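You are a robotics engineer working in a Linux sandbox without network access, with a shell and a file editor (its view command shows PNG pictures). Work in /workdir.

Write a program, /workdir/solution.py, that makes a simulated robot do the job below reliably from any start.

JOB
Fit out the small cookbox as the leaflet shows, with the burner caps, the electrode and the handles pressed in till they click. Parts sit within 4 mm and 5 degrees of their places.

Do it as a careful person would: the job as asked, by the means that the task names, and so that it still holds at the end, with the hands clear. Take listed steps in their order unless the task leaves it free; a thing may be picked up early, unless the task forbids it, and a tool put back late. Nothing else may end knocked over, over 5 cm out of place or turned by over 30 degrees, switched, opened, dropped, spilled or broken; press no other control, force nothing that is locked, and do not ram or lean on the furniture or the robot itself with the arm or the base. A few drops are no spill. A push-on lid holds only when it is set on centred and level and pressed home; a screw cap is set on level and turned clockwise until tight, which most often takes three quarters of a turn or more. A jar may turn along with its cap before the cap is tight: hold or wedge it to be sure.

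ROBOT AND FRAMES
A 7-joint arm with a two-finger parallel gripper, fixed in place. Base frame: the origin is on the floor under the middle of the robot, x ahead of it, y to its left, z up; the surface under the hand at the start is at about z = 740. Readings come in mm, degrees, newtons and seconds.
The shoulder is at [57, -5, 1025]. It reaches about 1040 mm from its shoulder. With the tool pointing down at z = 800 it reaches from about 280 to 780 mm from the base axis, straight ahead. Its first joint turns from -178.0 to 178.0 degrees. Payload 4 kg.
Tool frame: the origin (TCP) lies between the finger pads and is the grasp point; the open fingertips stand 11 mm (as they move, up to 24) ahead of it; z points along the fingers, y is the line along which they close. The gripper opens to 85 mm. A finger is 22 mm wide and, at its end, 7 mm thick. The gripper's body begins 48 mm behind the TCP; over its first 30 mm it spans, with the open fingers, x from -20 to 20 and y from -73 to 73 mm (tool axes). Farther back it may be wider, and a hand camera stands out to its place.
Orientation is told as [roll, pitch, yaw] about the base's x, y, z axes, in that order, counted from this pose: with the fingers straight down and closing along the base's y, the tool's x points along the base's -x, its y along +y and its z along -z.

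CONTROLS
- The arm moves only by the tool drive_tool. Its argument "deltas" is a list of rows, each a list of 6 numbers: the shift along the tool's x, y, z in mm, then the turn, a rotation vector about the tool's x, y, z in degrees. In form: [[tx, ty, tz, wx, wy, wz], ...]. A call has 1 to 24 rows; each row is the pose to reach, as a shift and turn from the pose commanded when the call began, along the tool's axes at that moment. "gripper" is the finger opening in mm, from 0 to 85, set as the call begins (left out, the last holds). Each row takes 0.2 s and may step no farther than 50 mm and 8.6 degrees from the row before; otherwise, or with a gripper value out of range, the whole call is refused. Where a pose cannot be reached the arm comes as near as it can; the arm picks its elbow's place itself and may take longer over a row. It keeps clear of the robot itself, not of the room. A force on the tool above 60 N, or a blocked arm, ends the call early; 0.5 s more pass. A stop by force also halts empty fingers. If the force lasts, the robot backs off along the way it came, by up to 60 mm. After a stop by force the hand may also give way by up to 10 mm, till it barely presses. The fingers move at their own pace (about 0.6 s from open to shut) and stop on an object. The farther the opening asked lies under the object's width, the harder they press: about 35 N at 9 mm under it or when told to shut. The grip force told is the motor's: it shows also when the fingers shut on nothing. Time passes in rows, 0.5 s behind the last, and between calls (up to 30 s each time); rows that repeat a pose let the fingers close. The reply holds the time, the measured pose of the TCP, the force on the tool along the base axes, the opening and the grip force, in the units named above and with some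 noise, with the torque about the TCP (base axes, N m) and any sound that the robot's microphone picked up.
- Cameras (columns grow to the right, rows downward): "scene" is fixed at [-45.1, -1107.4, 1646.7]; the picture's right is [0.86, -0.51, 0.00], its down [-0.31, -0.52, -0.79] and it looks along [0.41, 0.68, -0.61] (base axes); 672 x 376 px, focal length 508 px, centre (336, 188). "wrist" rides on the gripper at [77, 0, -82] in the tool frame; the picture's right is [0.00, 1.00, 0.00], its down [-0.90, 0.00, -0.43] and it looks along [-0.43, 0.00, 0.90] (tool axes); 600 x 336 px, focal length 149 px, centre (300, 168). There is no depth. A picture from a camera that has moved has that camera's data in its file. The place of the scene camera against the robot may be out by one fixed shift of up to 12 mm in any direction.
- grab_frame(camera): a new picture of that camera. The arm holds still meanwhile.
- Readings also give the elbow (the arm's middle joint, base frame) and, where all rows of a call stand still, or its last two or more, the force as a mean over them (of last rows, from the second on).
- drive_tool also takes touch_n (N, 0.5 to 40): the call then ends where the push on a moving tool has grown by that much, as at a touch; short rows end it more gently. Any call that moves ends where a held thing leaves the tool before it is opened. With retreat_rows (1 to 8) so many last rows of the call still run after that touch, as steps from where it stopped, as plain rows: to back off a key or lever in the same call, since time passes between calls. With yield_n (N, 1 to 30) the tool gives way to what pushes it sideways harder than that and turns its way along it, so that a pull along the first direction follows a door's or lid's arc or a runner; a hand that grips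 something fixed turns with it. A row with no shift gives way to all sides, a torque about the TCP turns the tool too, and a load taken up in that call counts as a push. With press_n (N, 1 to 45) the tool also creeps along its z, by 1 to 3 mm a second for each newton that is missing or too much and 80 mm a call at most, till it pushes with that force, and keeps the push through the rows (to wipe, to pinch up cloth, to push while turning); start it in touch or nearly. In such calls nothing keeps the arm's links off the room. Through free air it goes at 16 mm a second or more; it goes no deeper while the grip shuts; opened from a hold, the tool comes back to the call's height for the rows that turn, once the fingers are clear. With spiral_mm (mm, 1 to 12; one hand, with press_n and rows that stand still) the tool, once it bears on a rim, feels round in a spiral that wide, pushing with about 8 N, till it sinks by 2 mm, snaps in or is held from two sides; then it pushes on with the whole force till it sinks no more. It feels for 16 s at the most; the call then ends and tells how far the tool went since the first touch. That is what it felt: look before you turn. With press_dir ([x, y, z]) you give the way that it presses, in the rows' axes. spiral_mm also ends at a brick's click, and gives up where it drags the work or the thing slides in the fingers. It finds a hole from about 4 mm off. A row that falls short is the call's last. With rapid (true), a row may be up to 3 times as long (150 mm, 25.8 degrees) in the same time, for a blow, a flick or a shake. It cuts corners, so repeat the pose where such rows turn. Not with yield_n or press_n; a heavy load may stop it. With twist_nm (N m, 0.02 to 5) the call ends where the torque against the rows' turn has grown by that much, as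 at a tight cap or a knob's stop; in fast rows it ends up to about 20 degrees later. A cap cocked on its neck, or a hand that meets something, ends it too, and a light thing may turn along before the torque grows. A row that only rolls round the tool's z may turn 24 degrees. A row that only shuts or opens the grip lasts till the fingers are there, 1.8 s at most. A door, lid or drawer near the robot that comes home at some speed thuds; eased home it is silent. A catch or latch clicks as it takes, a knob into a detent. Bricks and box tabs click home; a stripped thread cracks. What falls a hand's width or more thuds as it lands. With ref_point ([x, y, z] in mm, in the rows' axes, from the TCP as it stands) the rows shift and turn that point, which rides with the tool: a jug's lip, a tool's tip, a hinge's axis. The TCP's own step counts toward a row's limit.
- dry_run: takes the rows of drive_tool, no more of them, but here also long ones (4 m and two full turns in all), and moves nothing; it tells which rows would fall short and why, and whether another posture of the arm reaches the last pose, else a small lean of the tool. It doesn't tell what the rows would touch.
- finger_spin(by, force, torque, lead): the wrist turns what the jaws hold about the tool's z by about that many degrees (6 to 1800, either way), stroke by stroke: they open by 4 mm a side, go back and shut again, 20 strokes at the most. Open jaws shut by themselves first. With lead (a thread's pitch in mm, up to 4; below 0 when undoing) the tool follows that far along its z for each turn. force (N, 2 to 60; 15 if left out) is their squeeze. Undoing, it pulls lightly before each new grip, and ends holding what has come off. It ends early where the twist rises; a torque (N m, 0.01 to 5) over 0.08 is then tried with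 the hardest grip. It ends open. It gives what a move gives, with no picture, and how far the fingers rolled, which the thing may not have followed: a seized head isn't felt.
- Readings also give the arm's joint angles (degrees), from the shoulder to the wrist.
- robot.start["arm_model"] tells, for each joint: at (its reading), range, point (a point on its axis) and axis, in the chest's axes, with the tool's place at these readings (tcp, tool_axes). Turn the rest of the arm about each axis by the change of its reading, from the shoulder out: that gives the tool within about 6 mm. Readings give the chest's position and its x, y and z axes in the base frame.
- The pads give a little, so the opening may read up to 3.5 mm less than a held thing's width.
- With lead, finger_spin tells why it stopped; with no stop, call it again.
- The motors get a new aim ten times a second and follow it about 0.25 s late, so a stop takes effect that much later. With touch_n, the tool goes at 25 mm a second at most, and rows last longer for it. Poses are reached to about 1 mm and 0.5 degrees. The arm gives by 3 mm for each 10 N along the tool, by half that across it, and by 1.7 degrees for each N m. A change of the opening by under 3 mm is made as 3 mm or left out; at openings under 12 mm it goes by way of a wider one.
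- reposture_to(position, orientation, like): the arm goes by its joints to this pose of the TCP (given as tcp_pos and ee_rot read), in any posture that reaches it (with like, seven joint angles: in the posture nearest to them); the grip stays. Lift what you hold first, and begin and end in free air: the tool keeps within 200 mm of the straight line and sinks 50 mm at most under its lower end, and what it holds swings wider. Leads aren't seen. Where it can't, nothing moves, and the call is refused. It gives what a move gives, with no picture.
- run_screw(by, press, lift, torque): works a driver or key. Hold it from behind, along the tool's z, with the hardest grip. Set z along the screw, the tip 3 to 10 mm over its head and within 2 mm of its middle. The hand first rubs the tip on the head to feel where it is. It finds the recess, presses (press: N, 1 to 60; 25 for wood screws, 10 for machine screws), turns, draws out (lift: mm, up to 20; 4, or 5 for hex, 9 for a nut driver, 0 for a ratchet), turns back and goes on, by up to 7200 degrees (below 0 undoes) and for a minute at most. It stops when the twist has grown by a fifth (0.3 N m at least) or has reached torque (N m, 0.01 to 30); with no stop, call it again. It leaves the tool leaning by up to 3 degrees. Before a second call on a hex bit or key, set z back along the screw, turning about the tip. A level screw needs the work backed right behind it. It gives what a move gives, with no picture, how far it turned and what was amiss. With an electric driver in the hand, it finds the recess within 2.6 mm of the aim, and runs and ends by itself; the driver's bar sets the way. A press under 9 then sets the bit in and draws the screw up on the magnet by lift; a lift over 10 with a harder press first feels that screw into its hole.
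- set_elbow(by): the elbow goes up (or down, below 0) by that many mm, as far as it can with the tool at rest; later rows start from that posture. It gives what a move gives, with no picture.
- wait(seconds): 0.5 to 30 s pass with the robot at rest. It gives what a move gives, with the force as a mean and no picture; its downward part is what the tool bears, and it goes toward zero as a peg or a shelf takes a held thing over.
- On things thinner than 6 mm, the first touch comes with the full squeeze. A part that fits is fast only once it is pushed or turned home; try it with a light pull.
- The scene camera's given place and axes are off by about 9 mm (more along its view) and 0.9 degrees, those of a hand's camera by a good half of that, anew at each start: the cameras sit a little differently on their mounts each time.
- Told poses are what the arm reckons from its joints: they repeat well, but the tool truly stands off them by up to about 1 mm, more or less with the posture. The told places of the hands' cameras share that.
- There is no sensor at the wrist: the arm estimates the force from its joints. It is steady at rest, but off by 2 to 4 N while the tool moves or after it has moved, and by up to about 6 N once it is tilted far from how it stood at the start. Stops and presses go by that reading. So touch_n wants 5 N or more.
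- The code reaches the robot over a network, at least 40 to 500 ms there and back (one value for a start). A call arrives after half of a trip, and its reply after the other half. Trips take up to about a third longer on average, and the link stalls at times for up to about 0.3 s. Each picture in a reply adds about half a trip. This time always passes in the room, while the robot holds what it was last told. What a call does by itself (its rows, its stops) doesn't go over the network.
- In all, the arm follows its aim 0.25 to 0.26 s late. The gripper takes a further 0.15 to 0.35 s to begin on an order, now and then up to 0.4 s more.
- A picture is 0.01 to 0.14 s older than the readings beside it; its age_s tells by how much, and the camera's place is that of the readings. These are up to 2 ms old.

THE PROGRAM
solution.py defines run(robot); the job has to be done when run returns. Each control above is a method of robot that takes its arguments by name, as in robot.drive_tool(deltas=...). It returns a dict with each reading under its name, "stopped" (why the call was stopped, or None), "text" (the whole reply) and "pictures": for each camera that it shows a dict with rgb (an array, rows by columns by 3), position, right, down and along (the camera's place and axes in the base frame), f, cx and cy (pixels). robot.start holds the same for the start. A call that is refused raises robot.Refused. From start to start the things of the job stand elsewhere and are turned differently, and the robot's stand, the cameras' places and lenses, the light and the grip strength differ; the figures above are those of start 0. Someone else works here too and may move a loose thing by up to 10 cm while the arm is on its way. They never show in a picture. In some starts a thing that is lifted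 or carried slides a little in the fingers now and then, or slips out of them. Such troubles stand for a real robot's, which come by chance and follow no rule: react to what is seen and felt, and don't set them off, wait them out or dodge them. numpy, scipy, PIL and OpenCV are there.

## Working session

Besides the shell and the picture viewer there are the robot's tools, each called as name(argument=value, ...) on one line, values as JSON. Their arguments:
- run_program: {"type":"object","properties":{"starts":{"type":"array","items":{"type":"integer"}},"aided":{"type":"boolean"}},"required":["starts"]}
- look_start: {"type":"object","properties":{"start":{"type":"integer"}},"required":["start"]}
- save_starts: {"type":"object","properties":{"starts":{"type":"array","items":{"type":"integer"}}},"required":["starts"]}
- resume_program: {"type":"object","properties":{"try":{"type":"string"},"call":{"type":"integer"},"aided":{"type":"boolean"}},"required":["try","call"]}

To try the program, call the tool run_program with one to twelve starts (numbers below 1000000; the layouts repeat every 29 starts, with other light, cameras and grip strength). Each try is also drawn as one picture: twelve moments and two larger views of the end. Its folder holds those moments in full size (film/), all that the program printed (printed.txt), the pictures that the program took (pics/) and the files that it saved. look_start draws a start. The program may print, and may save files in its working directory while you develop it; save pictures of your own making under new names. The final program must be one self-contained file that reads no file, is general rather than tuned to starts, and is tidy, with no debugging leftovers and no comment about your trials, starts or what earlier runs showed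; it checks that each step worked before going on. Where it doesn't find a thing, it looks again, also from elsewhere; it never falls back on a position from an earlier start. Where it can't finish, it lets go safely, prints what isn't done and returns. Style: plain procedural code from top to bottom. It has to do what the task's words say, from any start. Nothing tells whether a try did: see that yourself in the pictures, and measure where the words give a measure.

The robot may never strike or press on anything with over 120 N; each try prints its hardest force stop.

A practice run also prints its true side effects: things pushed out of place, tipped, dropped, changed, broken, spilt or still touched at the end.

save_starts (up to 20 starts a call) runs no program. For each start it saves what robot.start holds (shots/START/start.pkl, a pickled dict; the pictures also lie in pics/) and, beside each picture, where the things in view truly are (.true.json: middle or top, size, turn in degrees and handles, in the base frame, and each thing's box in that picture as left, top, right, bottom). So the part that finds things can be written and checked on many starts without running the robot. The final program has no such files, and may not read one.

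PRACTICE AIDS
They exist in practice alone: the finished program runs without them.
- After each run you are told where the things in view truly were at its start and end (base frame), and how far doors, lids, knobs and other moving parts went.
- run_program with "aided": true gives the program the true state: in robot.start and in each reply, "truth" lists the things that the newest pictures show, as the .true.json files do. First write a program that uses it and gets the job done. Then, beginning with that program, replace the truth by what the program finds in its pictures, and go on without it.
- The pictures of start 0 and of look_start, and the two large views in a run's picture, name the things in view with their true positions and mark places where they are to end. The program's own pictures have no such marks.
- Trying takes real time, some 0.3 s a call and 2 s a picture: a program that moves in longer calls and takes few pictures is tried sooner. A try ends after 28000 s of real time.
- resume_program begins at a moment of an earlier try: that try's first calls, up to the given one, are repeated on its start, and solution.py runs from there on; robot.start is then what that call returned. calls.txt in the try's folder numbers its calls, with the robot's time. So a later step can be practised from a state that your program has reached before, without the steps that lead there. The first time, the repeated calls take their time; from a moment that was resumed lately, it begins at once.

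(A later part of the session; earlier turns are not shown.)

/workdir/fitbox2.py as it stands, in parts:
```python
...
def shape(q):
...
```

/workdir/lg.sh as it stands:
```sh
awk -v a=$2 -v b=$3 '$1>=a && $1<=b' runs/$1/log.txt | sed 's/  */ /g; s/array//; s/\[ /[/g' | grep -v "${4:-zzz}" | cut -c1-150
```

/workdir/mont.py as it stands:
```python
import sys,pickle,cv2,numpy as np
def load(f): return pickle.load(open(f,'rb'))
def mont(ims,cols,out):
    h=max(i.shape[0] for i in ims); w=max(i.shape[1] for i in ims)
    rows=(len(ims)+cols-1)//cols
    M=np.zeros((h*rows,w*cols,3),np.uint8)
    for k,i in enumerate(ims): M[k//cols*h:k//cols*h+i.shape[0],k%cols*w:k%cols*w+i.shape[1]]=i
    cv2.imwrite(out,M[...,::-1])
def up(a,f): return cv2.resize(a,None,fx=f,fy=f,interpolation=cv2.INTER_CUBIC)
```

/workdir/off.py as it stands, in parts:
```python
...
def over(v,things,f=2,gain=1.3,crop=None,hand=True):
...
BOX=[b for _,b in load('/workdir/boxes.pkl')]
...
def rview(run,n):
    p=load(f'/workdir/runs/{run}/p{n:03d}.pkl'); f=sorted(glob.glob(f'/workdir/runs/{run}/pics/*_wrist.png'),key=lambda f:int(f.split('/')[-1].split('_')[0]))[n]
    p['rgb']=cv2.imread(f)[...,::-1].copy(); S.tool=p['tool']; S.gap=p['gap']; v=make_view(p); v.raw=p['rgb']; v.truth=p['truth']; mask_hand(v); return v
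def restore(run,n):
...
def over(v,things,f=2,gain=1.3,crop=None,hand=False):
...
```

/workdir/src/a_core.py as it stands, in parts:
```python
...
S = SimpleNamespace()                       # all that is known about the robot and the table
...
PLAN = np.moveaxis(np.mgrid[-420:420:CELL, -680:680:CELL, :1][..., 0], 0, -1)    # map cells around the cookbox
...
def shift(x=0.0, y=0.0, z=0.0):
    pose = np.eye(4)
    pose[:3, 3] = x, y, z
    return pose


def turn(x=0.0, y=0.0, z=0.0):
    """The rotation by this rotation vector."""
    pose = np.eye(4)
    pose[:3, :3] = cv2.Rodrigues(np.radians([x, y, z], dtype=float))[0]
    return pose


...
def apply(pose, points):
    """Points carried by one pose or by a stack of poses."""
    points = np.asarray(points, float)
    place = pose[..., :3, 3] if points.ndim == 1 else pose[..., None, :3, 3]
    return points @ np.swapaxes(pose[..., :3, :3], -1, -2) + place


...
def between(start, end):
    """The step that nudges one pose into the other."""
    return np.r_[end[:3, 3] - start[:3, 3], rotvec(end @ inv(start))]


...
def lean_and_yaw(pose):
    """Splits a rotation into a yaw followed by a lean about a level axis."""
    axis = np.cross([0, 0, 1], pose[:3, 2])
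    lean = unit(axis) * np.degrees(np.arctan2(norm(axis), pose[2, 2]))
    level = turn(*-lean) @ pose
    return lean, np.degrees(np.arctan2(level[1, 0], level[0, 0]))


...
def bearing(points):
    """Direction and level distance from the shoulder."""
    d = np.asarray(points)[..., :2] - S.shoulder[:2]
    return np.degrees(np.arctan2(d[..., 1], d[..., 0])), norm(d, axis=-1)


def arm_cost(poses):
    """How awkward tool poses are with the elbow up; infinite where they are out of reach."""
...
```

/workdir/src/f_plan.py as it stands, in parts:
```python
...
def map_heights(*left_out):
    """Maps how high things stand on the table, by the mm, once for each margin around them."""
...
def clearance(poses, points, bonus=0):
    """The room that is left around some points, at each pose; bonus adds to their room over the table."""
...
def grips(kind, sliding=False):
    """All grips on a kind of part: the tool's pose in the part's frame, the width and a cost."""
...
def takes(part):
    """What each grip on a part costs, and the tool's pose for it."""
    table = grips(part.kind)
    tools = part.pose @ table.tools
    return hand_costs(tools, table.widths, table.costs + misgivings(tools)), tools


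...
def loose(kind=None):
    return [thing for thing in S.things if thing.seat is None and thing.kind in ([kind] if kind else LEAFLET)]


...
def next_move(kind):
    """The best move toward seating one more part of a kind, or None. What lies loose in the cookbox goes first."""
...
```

View /workdir/v/a.png

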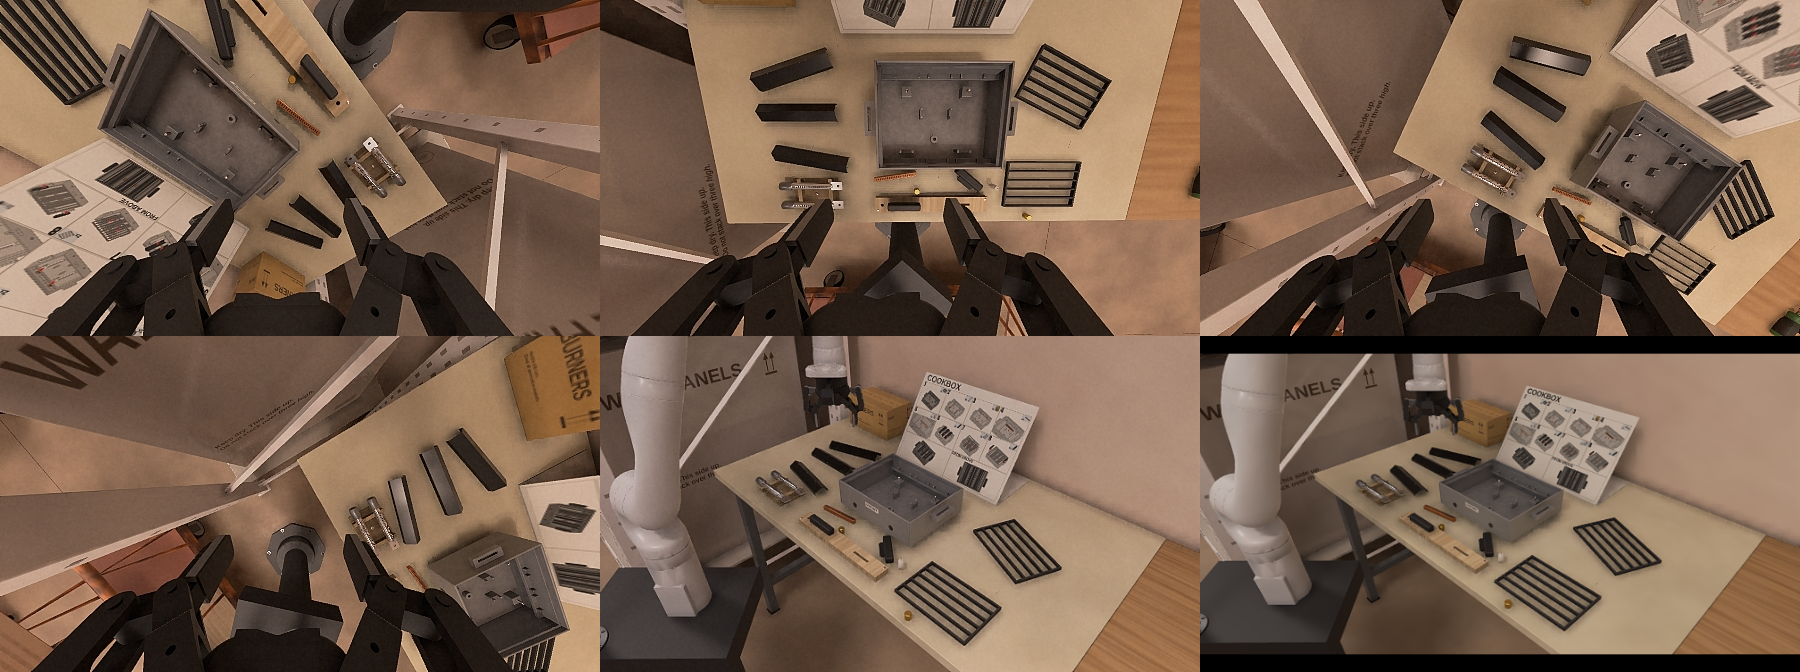

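```bash
cd /workdir; python - <<'EOF'
from off import *
import os
o={}
for s in sorted(map(int,os.listdir('shots'))):
    st=load(f'shots/{s}/start.pkl'); o[s]=np.array(st['tcp_pos'])
print(len(o), type(BOX[0]), len(BOX))
for s,p in o.items():
    B=BOX[s%29]
    if np.ndim(B)==1: B=shift(B[0],B[1],740)@turn(z=B[2])
    print(s,'tcp b%.0f r%.0f z%.0f'%(*bearing(p),p[2]),'box b%.0f r%.0f yaw%.0f'%(*bearing(B[:3,3]),lean_and_yaw(B)[1]),apply(inv(B),p).round()[:2],apply(inv(B),S.shoulder).round()[:2])
for r in sorted(os.listdir('runs')):
    if r[:3] in('017','018') and os.path.exists(f'runs/{r}/table.npz'):
        t=np.load(f'runs/{r}/table.npz')['top']; P=PLAN[t>0]; print(r[9:],P.min(0)[:2],P.max(0)[1],end='; ')
EOF
```

```text
29 <class 'numpy.ndarray'> 29
0 tcp b14 r401 z1052 box b-6 r562 yaw0 [-169.  153.] [-559.   59.]
1 tcp b30 r407 z1098 box b38 r530 yaw45 [-134.  -40.] [-526.   66.]
2 tcp b59 r427 z1039 box b17 r480 yaw0 [-242.  226.] [-459. -141.]
3 tcp b50 r458 z1037 box b-6 r612 yaw0 [-313.  408.] [-609.   59.]
4 tcp b51 r420 z1056 box b17 r480 yaw0 [-196.  186.] [-459. -141.]
5 tcp b19 r403 z1099 box b-5 r662 yaw0 [-278.  190.] [-659.   59.]
6 tcp b36 r410 z1103 box b-6 r562 yaw0 [-228.  302.] [-559.   59.]
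7 tcp b-22 r403 z1057 box b4 r610 yaw0 [-234. -189.] [-609.  -41.]
8 tcp b41 r407 z1039 box b-11 r570 yaw0 [-251.  375.] [-559.  109.]
9 tcp b12 r412 z1022 box b4 r561 yaw0 [-157.   47.] [-559.  -41.]
10 tcp b-39 r496 z1059 box b-1 r509 yaw0 [-122. -301.] [-509.    9.]
11 tcp b-15 r402 z1102 box b-6 r612 yaw0 [-221.  -46.] [-609.   59.]
12 tcp b33 r471 z1106 box b-11 r570 yaw0 [-162.  362.] [-559.  109.]
13 tcp b-65 r431 z1017 box b-55 r585 yaw-45 [-171.  -47.] [-576.  101.]
14 tcp b49 r418 z1025 box b5 r461 yaw0 [-184.  274.] [-459.  -41.]
15 tcp b3 r444 z1064 box b38 r530 yaw45 [-198. -233.] [-526.   66.]
16 tcp b-17 r402 z1069 box b-6 r612 yaw0 [-225.  -60.] [-609.   59.]
17 tcp b6 r438 z1056 box b-55 r585 yaw-45 [-302.  443.] [-576.  101.]
18 tcp b-38 r494 z1061 box b-40 r578 yaw-45 [-86.  13.] [-576.  -49.]
19 tcp b9 r484 z1014 box b49 r528 yaw45 [-136. -320.] [-527.  -33.]
20 tcp b-16 r474 z1040 box b-1 r559 yaw0 [-103. -118.] [-559.    9.]
21 tcp b39 r495 z1033 box b-1 r609 yaw0 [-222.  319.] [-609.    9.]
22 tcp b-32 r492 z1052 box b5 r511 yaw0 [ -94. -304.] [-509.  -41.]
23 tcp b36 r410 z1120 box b5 r511 yaw0 [-177.  199.] [-509.  -41.]
24 tcp b48 r445 z1034 box b34 r588 yaw45 [-132.  141.] [-576.  117.]
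25 tcp b65 r394 z1019 box b9 r566 yaw0 [-395.  268.] [-559.  -91.]
26 tcp b-46 r417 z1070 box b-6 r612 yaw0 [-319. -240.] [-609.   59.]
27 tcp b-0 r400 z1071 box b17 r480 yaw0 [ -59. -144.] [-459. -141.]
28 tcp b-34 r493 z1026 box b-1 r509 yaw0 [ -99. -264.] [-509.    9.]
44 [-282 -596] 596; 45 [-306 -594] 596; 46 [-282 -596] 596; 47 [-282 -596] 596; 48 [-282 -596] 596; 49 [-282 -594] 596; 50 [-282 -594] 596; 51 [-282 -594] 596; 52 [-282 -596] 596; 53 [-282 -594] 596; Traceback (most recent call last):
  File "<stdin>", line 13, in <module>
    return umr_minimum(a, axis, None, out, keepdims, initial, where)
ValueError: zero-size array to reduction operation minimum which has no identity
```

```bash
cd /workdir; cat t8.py; bash lg.sh 018_start36 300 420 | head -30; bash lg.sh 018_start54 0 400 | grep -v "look_in\|check_box\|feel" | cut -c1-400 | head -30; grep update_things runs/018_start54/log.txt | head -1 | tr ';' '\n' | cut -c1-100
```

```text
from off import *
import os,off
runs=[r for r in sorted(os.listdir('runs')) if r[:3] in sys.argv[1].split(',') or r in sys.argv[1:]]
for run in runs:
    restore(run,1); S.mount=np.eye(4); Q=[[1,2,3,4],[5,6,7,8,9,10]]
    off.photos=lambda p,g:[rview(run,n) for n in Q.pop(0)]
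    sb=off.spot_box; off.spot_box=lambda v:(sb(v),setattr(S,"rough",(S.box.pose,S.box.score)))[0]; V=find_box(0); off.spot_box=sb
    t=[t for n in range(5,11) for t in tposes(rview(run,n)) if t['kind']=='box'][0]
    T=shift(*t['centre'][:2],740)@turn(z=t['yaw']+90)
    o=[]
    for v in V or []:
        b=make_thing('box',S.box.pose); fit(b,[v],(1.5,1.5,.05,.001,.001,.5)); o.append('%.1f'%norm(b.pose[:3,3]-S.box.pose[:3,3]))
    print(run,'%.2f'%S.box.score,(inv(T)@S.box.pose)[:3,3],(inv(T)@S.rough[0])[:2,3],"%.2f"%S.rough[1],flush=True)
 304 c163 p63 feel (False, 'left -1.4', ([69.3, 72.3, 49.6])) 
 304 c164 p63 ! heard: snap F [-8.8, -2.2, 30.1] gap 15.2 
 307 c165 p63 press (True, ([70.8, 72.3, 45.4]), [-3.8, -1.3, 19.5]) 
 318 c175 p67 check_box True [0.4 -0.1 -0.1] s0.49 TRUE[0. -0.] y0.1 t0 
 318 c175 p67 confirm True cap s1.00 TRUE[0.4 0.1 -0.3] t0 
 318 c175 p67 seat True 
 331 c181 p70 study handle [-222.9 -81.8 23. ] yaw90 tilt0 s1.74 TRUE[0.1 0.4 0.1] y0.1 t0 views 3 
 331 c181 p70 >> lay handle cost 2.9 lean 0,0 grip [0. 0. 31.] to [-206. -520. 17.] yaw150 tilt0
 339 c184 p71 reach_for (([-0.1, 0.1, -0. ]), 's0.95', 'TRUE[0.1 0.4 0.1] y0.1 t0') 
 343 c187 p72 look_in_hand [0.4 0. 0.1 0. 0.2 0. ] s0.85 TRUE[0.6 0.1 -0.1] y0.2 t1 
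 344 c188 p72 pick (True, 20.0) 
 349 c191 p73 look_in_hand [-0.1 -0. 0.1 -0. -0.2 -0. ] s0.96 TRUE[-0.1 0.4 -0.3] y-0.2 t1 
 354 c194 p73 feel (True, 'left 0.2', ([-205.1, -520.2, 16.9])) 
 356 c196 p73 lay True 
 356 c196 p73 next_move NONE tube 
 368 c202 p76 study tube [-256.1 -100.2 7. ] yaw92 tilt0 s1.96 TRUE[0.3 0.8 0.1] y0.3 t0 views 3 
 368 c202 p76 next_move NONE tube 
 377 c208 p79 study tube [-256. -100. 7.] yaw92 tilt0 s1.91 TRUE[0.2 0.6 0. ] y0.0 t0 views 3 
 377 c208 p79 next_move NONE tube 
 384 c214 p82 study tube [-256.3 -100.1 7. ] yaw92 tilt0 s1.87 TRUE[0.5 0.7 0. ] y0.1 t0 views 3 
 384 c214 p82 next_move NONE tube 
 390 c220 p85 study tube [-255.6 -100.1 7.8] yaw92 tilt5 s1.84 TRUE[-0.2 0.7 -0.7] y-0.0 t0 views 3 
 390 c220 p85 next_move NONE tube 
 397 c226 p88 study tube [-255.6 -100.1 7.8] yaw92 tilt5 s1.96 TRUE[-0.2 0.7 -0.8] y0.1 t0 views 3 
 397 c226 p88 next_move NONE tube 
 403 c232 p91 study tube [-255.7 -99.8 7.8] yaw92 tilt5 s1.85 TRUE[-0.1 0.5 -0.7] y-0.3 t0 views 3 
 403 c232 p91 GAVE UP tube
 406 c233 p91 END cpu 96
 1 c2 p0 REPOSTURE [120.4, -47.0, 81.2, 95.9, 46.2, 92.4, 139.2]
 1 c2 p0 [-6.1, 19.3, 1.0, 86.8, -0.1, 74.1, 0.5]
 20 c10 p4 spot_box box [137.3 90. 0. ] yaw0 tilt0 s0.31 TRUE[1.7 1. ] y-0.0 t0 [10s]
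 56 c22 p10 find_box (True, 'box [139.2 90.7 -0.3] yaw0 tilt0 s0.37 TRUE[-0.2 0.3] y-0.1 t0', ([0.9, -3.9, 11.3, -0.4, -0.3, 0.2])) [14s]
 101 c50 p24 survey 10 
 101 c50 p24 update_things +grate [48.9 -322. 5. ] yaw90 tilt0 s1.50 TRUE[-0.5 0.2 0.3] y-0.0 t0; +grate [-168.5 -315.7 5. ] yaw91 tilt0 s1.20 TRUE[-0
 136 c56 p27 study burner [-234.1 458.3 12. ] yaw115 tilt14 s1.12 TRUE[0.5 0.3 -0.7] y0.3 t13 views 3 
 136 c56 p27 >> seat burner cost 0.3 lean 5,10 grip [-10. 2.9 16.7] to [-2.2 -71.9 38. ] yaw0 tilt0
 148 c59 p28 reach_for (([0.9, 0.1, -0. ]), 's0.39', 'TRUE[0.5 0.3 -0.7] y0.3 t13') 
 155 c63 p29 pick (True, 17.6) 
 183 c79 p34 note_if_seated True [-1.5 -72.8 36.1] yaw-0 tilt1 
 183 c79 p34 confirm True burner s1.21 TRUE[0. 0.3 0.3] y-0.0 t0 
 183 c79 p34 seat True 
 195 c85 p37 update_things +handle rack [-222.9 43.6 0. ] yaw90 tilt0 s0.52 ; -handle rack 
 195 c85 p37 study burner [-265.4 241.2 10.3] yaw-94 tilt1 s1.29 TRUE[-0.4 0.4 -0. ] y-0.4 t2 views 3 
 195 c85 p37 >> seat burner cost 1.5 lean 1,0 grip [5. 0. 16.9] to [-2.2 72. 38. ] yaw-0 tilt0
 210 c89 p38 reach_for (([-0.1, 0.4, 0. ]), 's0.40', 'TRUE[-0.4 0.4 -0. ] y-0.4 t2') 
 217 c93 p39 pick (True, 17.9) 
 244 c109 p44 note_if_seated True [-2.2 70. 38.5] yaw2 tilt1 
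 244 c109 p44 confirm True burner s1.15 TRUE[-0.9 0.2 0.1] y-0.1 t0 
 244 c109 p44 seat True 
 265 c115 p47 study cap [-164.4 219.7 8.9] yaw57 tilt0 s1.71 TRUE[-0.4 -0.2 0.4] t0 views 3 
 265 c115 p47 >> seat cap cost 0.1 lean 0,0 grip [0. 0. 19.] to [68.6 -71.9 48.3] yaw30 tilt0
 272 c118 p48 reach_for (([0.2, 0. , -0. ]), 's0.84', 'TRUE[-0.4 -0.2 0.4] t0') 
 279 c122 p49 pick (True, 16.0) 
 291 c129 p50 ! heard: snap F [-11.1, -1.1, 30.1] gap 15.6 
 295 c130 p50 press (True, ([70. , -71.3, 45.2]), [-5.6, -0.9, 17.2]) 
 308 c140 p54 confirm True cap s1.00 TRUE[0.3 0.3 0.1] t0 
 308 c140 p54 seat True 
 308 c140 p54 next_move NONE cap 
 101 c50 p24  update_things +grate [  48.9 -322.     5. ] yaw90 tilt0 s1.50 TRUE[-0.5  0.2  0.3] y-0
 +grate [-168.5 -315.7    5. ] yaw91 tilt0 s1.20 TRUE[-0.1  0.2  0.3] y-0.3 t0
 +tent [  3.4 350.   12.4] yaw90 tilt0 s1.35 TRUE[-0.1  0.3 -0.1] y-0.2 t0
 +tent [-75.9 349.8  12.4] yaw92 tilt0 s1.27 TRUE[-0.8  0.6 -0.1] y0.3 t0
 +tent [145.7 291.   12.4] yaw4 tilt0 s1.24 TRUE[-0.4  1.1 -0.1] y-0.5 t0
 +burner [-265.5  241.2    8.4] yaw-94 tilt1 s1.17 TRUE[-0.3  0.5  1.9] y-0.5 t2
 +burner [-231.8  458.    10.9] yaw115 tilt1 s0.83 TRUE[-1.8  0.6  0.4] y-0.3 t13
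 +handle [-223.1   77.8   21.9] yaw90 tilt0 s1.55 TRUE[0.1 0.8 1.4] y-0.1 t0
 +handle [-223.5  -81.6   21.8] yaw90 tilt0 s1.36 TRUE[0.3 1.2 1.5] y0.0 t0
 +handle rack [-213.8    0.4    0. ] yaw90 tilt0 s0.93 
 +burner rack [-192.5  326.1   -0. ] yaw90 tilt0 s1.16 
 +tube [-150.5   69.9    6.7] yaw73 tilt0 s1.93 TRUE[-0.5  0.6  0.6] y0.0 t0
 +cap [-212.8  189.     7.5] yaw20 tilt0 s2.11 TRUE[-0.1  0.6  1.7] t0
 +cap [-164.3  219.6    7.8] yaw-0 tilt0 s2.01 TRUE[-0.5 -0.1  1.4] t0
 +electrode [-185.9  341.1   23.7] yaw9 tilt0 s1.43 TRUE[0.2 0.4 0.5] t0 [21s]
```

```bash
cd /workdir; bash lg.sh 018_start57 500 560 | cut -c1-170 | head -20;  python - <<'EOF'
from off import *
I=[]
for run,ns in (('018_start54',(15,24,36)),('018_start36',(74,75,76)),('018_start57',(121,122,123))):
    for n in ns:
        restore(run,max(n+3,25)); v=rview(run,n); I.append(over(v,[t for t in S.things if t.seat is None],1,1.5))
mont(I,3,'v/a.png')
EOF
```

```text
 501 c304 p111 check_box True [-0.7 0.2 -0. ] s0.46 TRUE[1.1 -0.2] y-0.2 t0 
 501 c304 p111 note_if_seated True [0. 72.6 65.8] yaw0 tilt0 
 501 c304 p111 confirm True tent s1.36 TRUE[1.4 0.8 0.5] y-0.2 t0 
 501 c304 p111 seat True 
 512 c310 p114 study tent [209.5 253.2 12.5] yaw15 tilt0 s1.50 TRUE[0.6 -0.2 0.1] y-0.5 t0 views 3 
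 512 c310 p114 >> seat tent cost 6.7 lean 20,20 grip [39. 0. 13.] to [0.1 -72.1 66.1] yaw0 tilt0
 519 c313 p115 reach_for (([0.4, -0.9, -0. ]), 's0.70', 'TRUE[0.6 -0.2 0.1] y-0.5 t0') 
 530 c317 p116 look_in_hand [0.2 -0. 0.3 -0. -0.1 -0.1] s0.62 TRUE[0.1 0.6 0.2] y-0.5 t0 
 531 c318 p116 pick (True, 44.0) 
 531 c319 p116 ! stopped in row 7: the held thing left the tool F [-2.7, -1.0, -1.1] gap 30.0 ([812.8, 254.3, 949.9], [0.1, 20.2, -164.5], [18.7, 63.0
 533 c319 p116 travel ('FAILED', '[38.8 -72.2 127.6] yaw-0 tilt160', '[245.9 262.2 210.4] yaw15 tilt160') 
 533 c319 p116 seat False 
 547 c327 p119 update_things +tent [230.1 251.4 12.4] yaw33 tilt0 s1.46 TRUE[1. -0.4 0.2] y-0.9 t0; -tent 
 547 c327 p119 study tent [230. 251.4 12.4] yaw33 tilt0 s1.45 TRUE[1. -0.5 0.1] y-0.9 t0 views 3 
 547 c327 p119 search tent missing False 
 547 c327 p119 next_move NONE tent 
 555 c333 p122 study tent [230.1 251.6 12.4] yaw32 tilt0 s1.45 TRUE[1. -0.7 0.1] y-0.7 t0 views 3 
 555 c333 p122 next_move NONE tent 
```

View /workdir/v/a.png

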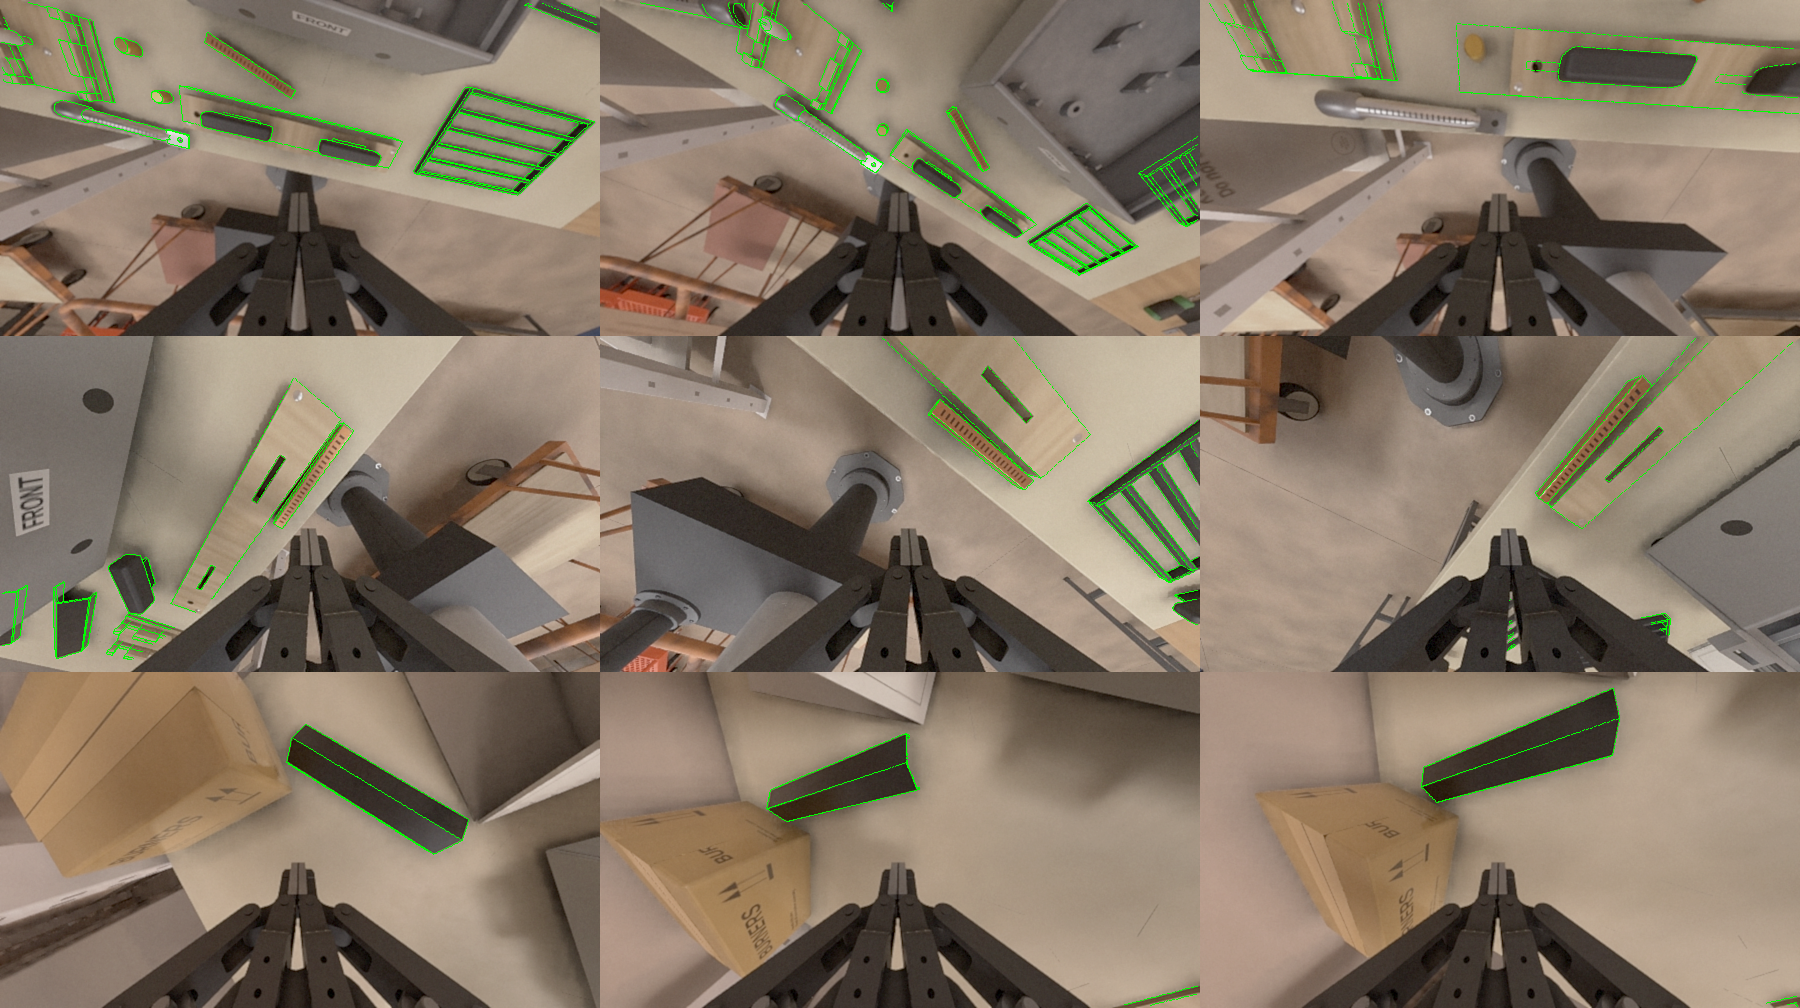

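```bash
cd /workdir; cat > t13.py <<'EOF'
from off import *
I=[]
for a in sys.argv[1:]:
    run,n,kind=a.split(':'); restore(run,int(n)); S.failed=[]
    t0=time.time(); p=next_move(kind); print(a,p and (p.purpose,p.part.kind,round(p.cost,1),between(inv(S.frame)@p.part.pose,inv(S.frame)@p.goal).round()),'%.0fs'%(time.time()-t0))
    part=loose(kind)[0]; map_heights(part); T=part.pose@grips(kind).tools
    print(' reach',np.isfinite(arm_cost(T)).sum(),'of',len(T),'takes',np.isfinite(takes(part)[0]).sum(),'clear',clearance(shift(z=2)@part.pose,part.shape.skin,25))
    map_heights(); H=S.heights[0].reshape(840,-1); I.append(cv2.applyColorMap(np.uint8(np.sqrt(H.clip(0,300)/300)*255),cv2.COLORMAP_JET)[::-1,::-1,::-1][:760:2,::2])
mont(I,2,'v/a.png')
EOF
python t13.py 018_start57:123:tent 018_start36:77:tube
```

```text
018_start57:123:tent None 1s
 reach 44 of 322 takes 0 clear -94.40744444970812
018_start36:77:tube None 2s
 reach 408 of 1288 takes 0 clear 4.0
```

View /workdir/v/a.png

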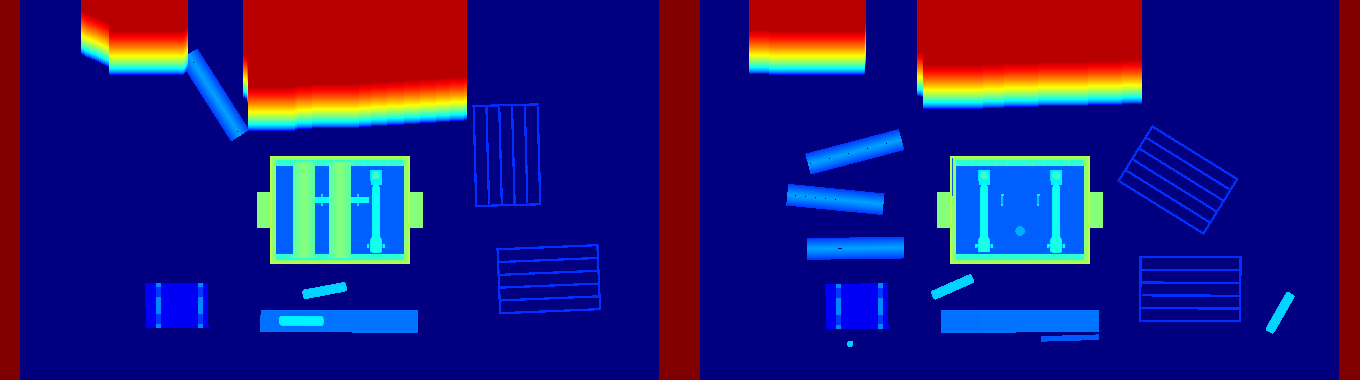

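```bash
cd /workdir; bash lg.sh 018_start56 756 815 "reach_for\|seat True" | cut -c1-150 | head -24; bash lg.sh 018_start48 679 860 "reach_for\|check_box" | cut -c1-150 | head -36; bash lg.sh 018_start30 649 740 | head -12 | cut -c1-200
```

```text
 770 c437 p154 study handle [-206.6 -171.2 17. ] yaw7 tilt0 s1.41 TRUE[0.4 0.7 0.3] y0.5 t0 views 3 
 770 c437 p154 >> seat handle cost 3.3 lean 10,10 grip [0. -3.3 30.7] to [0.1 155. 83.2] yaw180 tilt0
 780 c443 p156 look_in_hand [-0. 0. 0. 0. -0. -0.] s0.79 TRUE[0.4 0.1 0.3] y0.4 t0 
 782 c444 p156 pick (True, 21.2) 
 791 c448 p157 look_in_hand [0.2 -0.1 -0.4 -0. 0.9 -0.2] s0.57 TRUE[-0.1 -0. -0.4] y0.1 t4 
 791 c448 p157 check_box True [-0. -0.4 0. ] s0.76 TRUE[0.4 1.7] y0.2 t0 
 798 c452 p157 feel (True, 'left 8.8', ([-0.4, 154.7, 95.8])) 
 803 c456 p158 look_in_hand [0.3 -0.1 -0. -0. 0.6 -0.1] s0.56 TRUE[0.5 -0.3 -0.4] y0.2 t6 
 803 c456 p158 check_box True [-0.2 0.2 -0. ] s0.75 TRUE[0.5 1.5] y0.2 t0 
 809 c460 p158 feel (True, 'left 8.6', ([-2. , 154.9, 95.7])) 
 813 c464 p159 look_in_hand [0.1 -0.1 -0.1 -0. 0.4 -0.1] s0.57 TRUE[0.4 -0.1 -0.5] y0.2 t7 
 813 c464 p159 check_box True [0.1 -0.3 -0. ] s0.75 TRUE[0.4 1.8] y0.2 t0 
 691 c430 p151 study handle [-274. -42.8 10.1] yaw-84 tilt90 s1.54 TRUE[-0.3 0.1 -0.2] y-2.9 t90 views 3 
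 691 c430 p151 >> lay handle cost 23.4 lean 32,58 grip [-30. 17.7 0. ] to [-112. -236. 45.] yaw-98 tilt90
 701 c434 p152 feel (True, 'left 2.9', '') 
 707 c438 p152 pick (False, 40.4) 
 715 c444 p155 study handle [-269.8 -45.1 10.1] yaw-88 tilt90 s1.42 TRUE[0.5 0.3 -0.2] y-1.0 t90 views 3 
 715 c444 p155 >> lay handle cost 90.9 lean 0,0 grip [38. 17.2 5.5] to [-112. -236. 10.] yaw-30 tilt90
 726 c450 p157 look_in_hand [-0.2 0. 0.1 0. 0.1 -0. ] s0.74 TRUE[0.3 0.1 -0.2] y-4.0 t90 
 728 c451 p157 pick (True, 22.0) 
 732 c454 p158 look_in_hand [-0.1 0. 0.4 0. 0.3 -0. ] s0.73 TRUE[-0.5 0.5 0.1] y0.4 t90 
 736 c457 p158 feel (True, 'left 0.1', ([-111.8, -236.5, 9.9])) 
 739 c459 p158 lay True 
 745 c465 p161 study handle [-112.4 -235.9 10.1] yaw-30 tilt90 s1.64 TRUE[0.2 0.3 -0.3] y0.1 t90 views 3 
 745 c465 p161 >> lay handle cost 19.9 lean 45,45 grip [23.3 16.3 0. ] to [-106. -238. 45.] yaw82 tilt90
 754 c471 p163 look_in_hand [0.6 0. -0.1 0. -0.2 0. ] s0.52 TRUE[0.1 0.6 -0.4] y-0.0 t89 
 755 c472 p163 pick (True, 34.1) 
 764 c476 p164 look_in_hand [-0.1 0. 0.2 0. 0.3 0. ] s0.59 TRUE[-0.4 0.4 0.3] y-12.0 t90 
 768 c479 p164 feel (True, 'left -0.0', ([-105.8, -238. , 44.7])) 
 771 c481 p164 lay True 
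 779 c487 p167 study handle [-105.7 -238.1 45. ] yaw-1 tilt90 s1.96 TRUE[-0.1 0.4 -0.1] y30.1 t90 views 3 
 779 c487 p167 >> seat handle cost 9.2 lean 58,37 grip [10.5 7.2 31.8] to [-0.3 -155.2 83.2] yaw180 tilt0
 790 c493 p169 look_in_hand [-0.2 0. 0.6 -0. -0. 0. ] s0.82 TRUE[-0.1 1. -0. ] y-13.2 t90 
 792 c494 p169 pick (True, 22.0) 
 801 c498 p170 look_in_hand [-0.1 0.2 0.5 -0. -0.2 0.1] s0.58 TRUE[0.3 0.8 -0.3] y-0.8 t4 
 807 c502 p170 feel (True, 'left 7.9', ([0.8, -155.9, 95. ])) 
 810 c506 p171 look_in_hand [-0.2 -0. 0. -0. -0.2 0.1] s0.51 TRUE[-0. 1.2 -0.1] y-1.0 t5 
 816 c510 p171 feel (True, 'left 8.2', ([-1.2, -155.5, 95.2])) 
 820 c514 p172 look_in_hand [0.2 -0.2 -0.4 -0. -0.1 0. ] s0.49 TRUE[0.3 1.3 -1.4] y-0.9 t7 
 825 c518 p172 feel (True, 'left 8.4', ([1.5, -155.3, 95.4])) 
 829 c522 p173 look_in_hand [0.2 -0.1 -0. -0. -0.3 0.1] s0.45 TRUE[-0.2 1.9 -1.4] y-1.0 t8 
 835 c526 p173 feel (True, 'left 8.9', ([1. , -154.8, 95.9])) 
 838 c530 p174 look_in_hand [-0. 0. 0.2 0. 0.1 -0.1] s0.51 TRUE[-0.5 1.8 -0.7] y-0.9 t9 
 844 c534 p174 feel (True, 'left 7.5', ([0.6, -157.3, 94.5])) 
 845 c535 p174 seat False 
 849 c538 p175 look_in_hand [-0.4 0.2 0.3 -0.2 -1.4 0.5] s0.64 TRUE[-0.9 3.2 1.1] y-1.9 t14 
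 854 c541 p175 feel (True, 'left -0.8', ([-93.1, -244.7, 16. ])) 
 856 c543 p175 lay True 
 659 c351 p124 study grate [-188.5 -305.4 4.9] yaw90 tilt0 s0.74 TRUE[-3.2 -50. -0.6] y-0.3 t0 views 3 
 659 c351 p124 hunt grate [-138.9 -352. 9.4] yaw90 tilt2 s0.50 TRUE[-52.8 -3.4 -5.1] y0.1 t0 [12s]
 659 c351 p124 study grate [-165.4 -347.8 7.3] yaw90 tilt2 s0.82 TRUE[-26.2 -7.6 -3. ] y0.2 t0 views 3 
 659 c351 p124 >> seat grate cost 0.1 lean 0,0 grip [0. 0. 20.] to [-0.2 67.5 86.8] yaw-180 tilt0
 677 c354 p125 reach_for (([0.9, 0.9, -0. ]), 's0.32', 'TRUE[-3.2 -50. -0.6] y-0.3 t0') 
 681 c357 p126 look_in_hand [0.2 0.2 0. -0. 0.2 0.2] s0.55 TRUE[0. -50.4 -0.4] y0.2 t0 
 683 c358 p126 pick (True, 30.4) 
 683 c359 p126 ! stopped in row 13: the held thing left the tool F [-0.8, 3.3, 0.5] gap 17.1 ([494.3, 183.7, 882.8], [1.8, 1.1, -177.5], [24.1, 31.5, 
 686 c359 p126 travel ('FAILED', '[-0.3 67.6 125.9] yaw0 tilt180', '[-89.3 -110.4 142.1] yaw-42 tilt178') 
 686 c359 p126 seat False 
 690 c362 p126 ! stopped in row 7: the held thing left the tool F [-0.7, -1.9, -2.8] gap 15.1 ([474.8, 195.1, 907.9], [-2.3, 17.5, -143.0], [7.4, 21.1
 692 c363 p126 ! stopped in row 2: the held thing left the tool F [0.4, 0.7, -0.6] gap 0.0 ([471.3, 196.8, 907.9], [0.1, 21.9, -135.3], [2.3, 20.2, -2
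```

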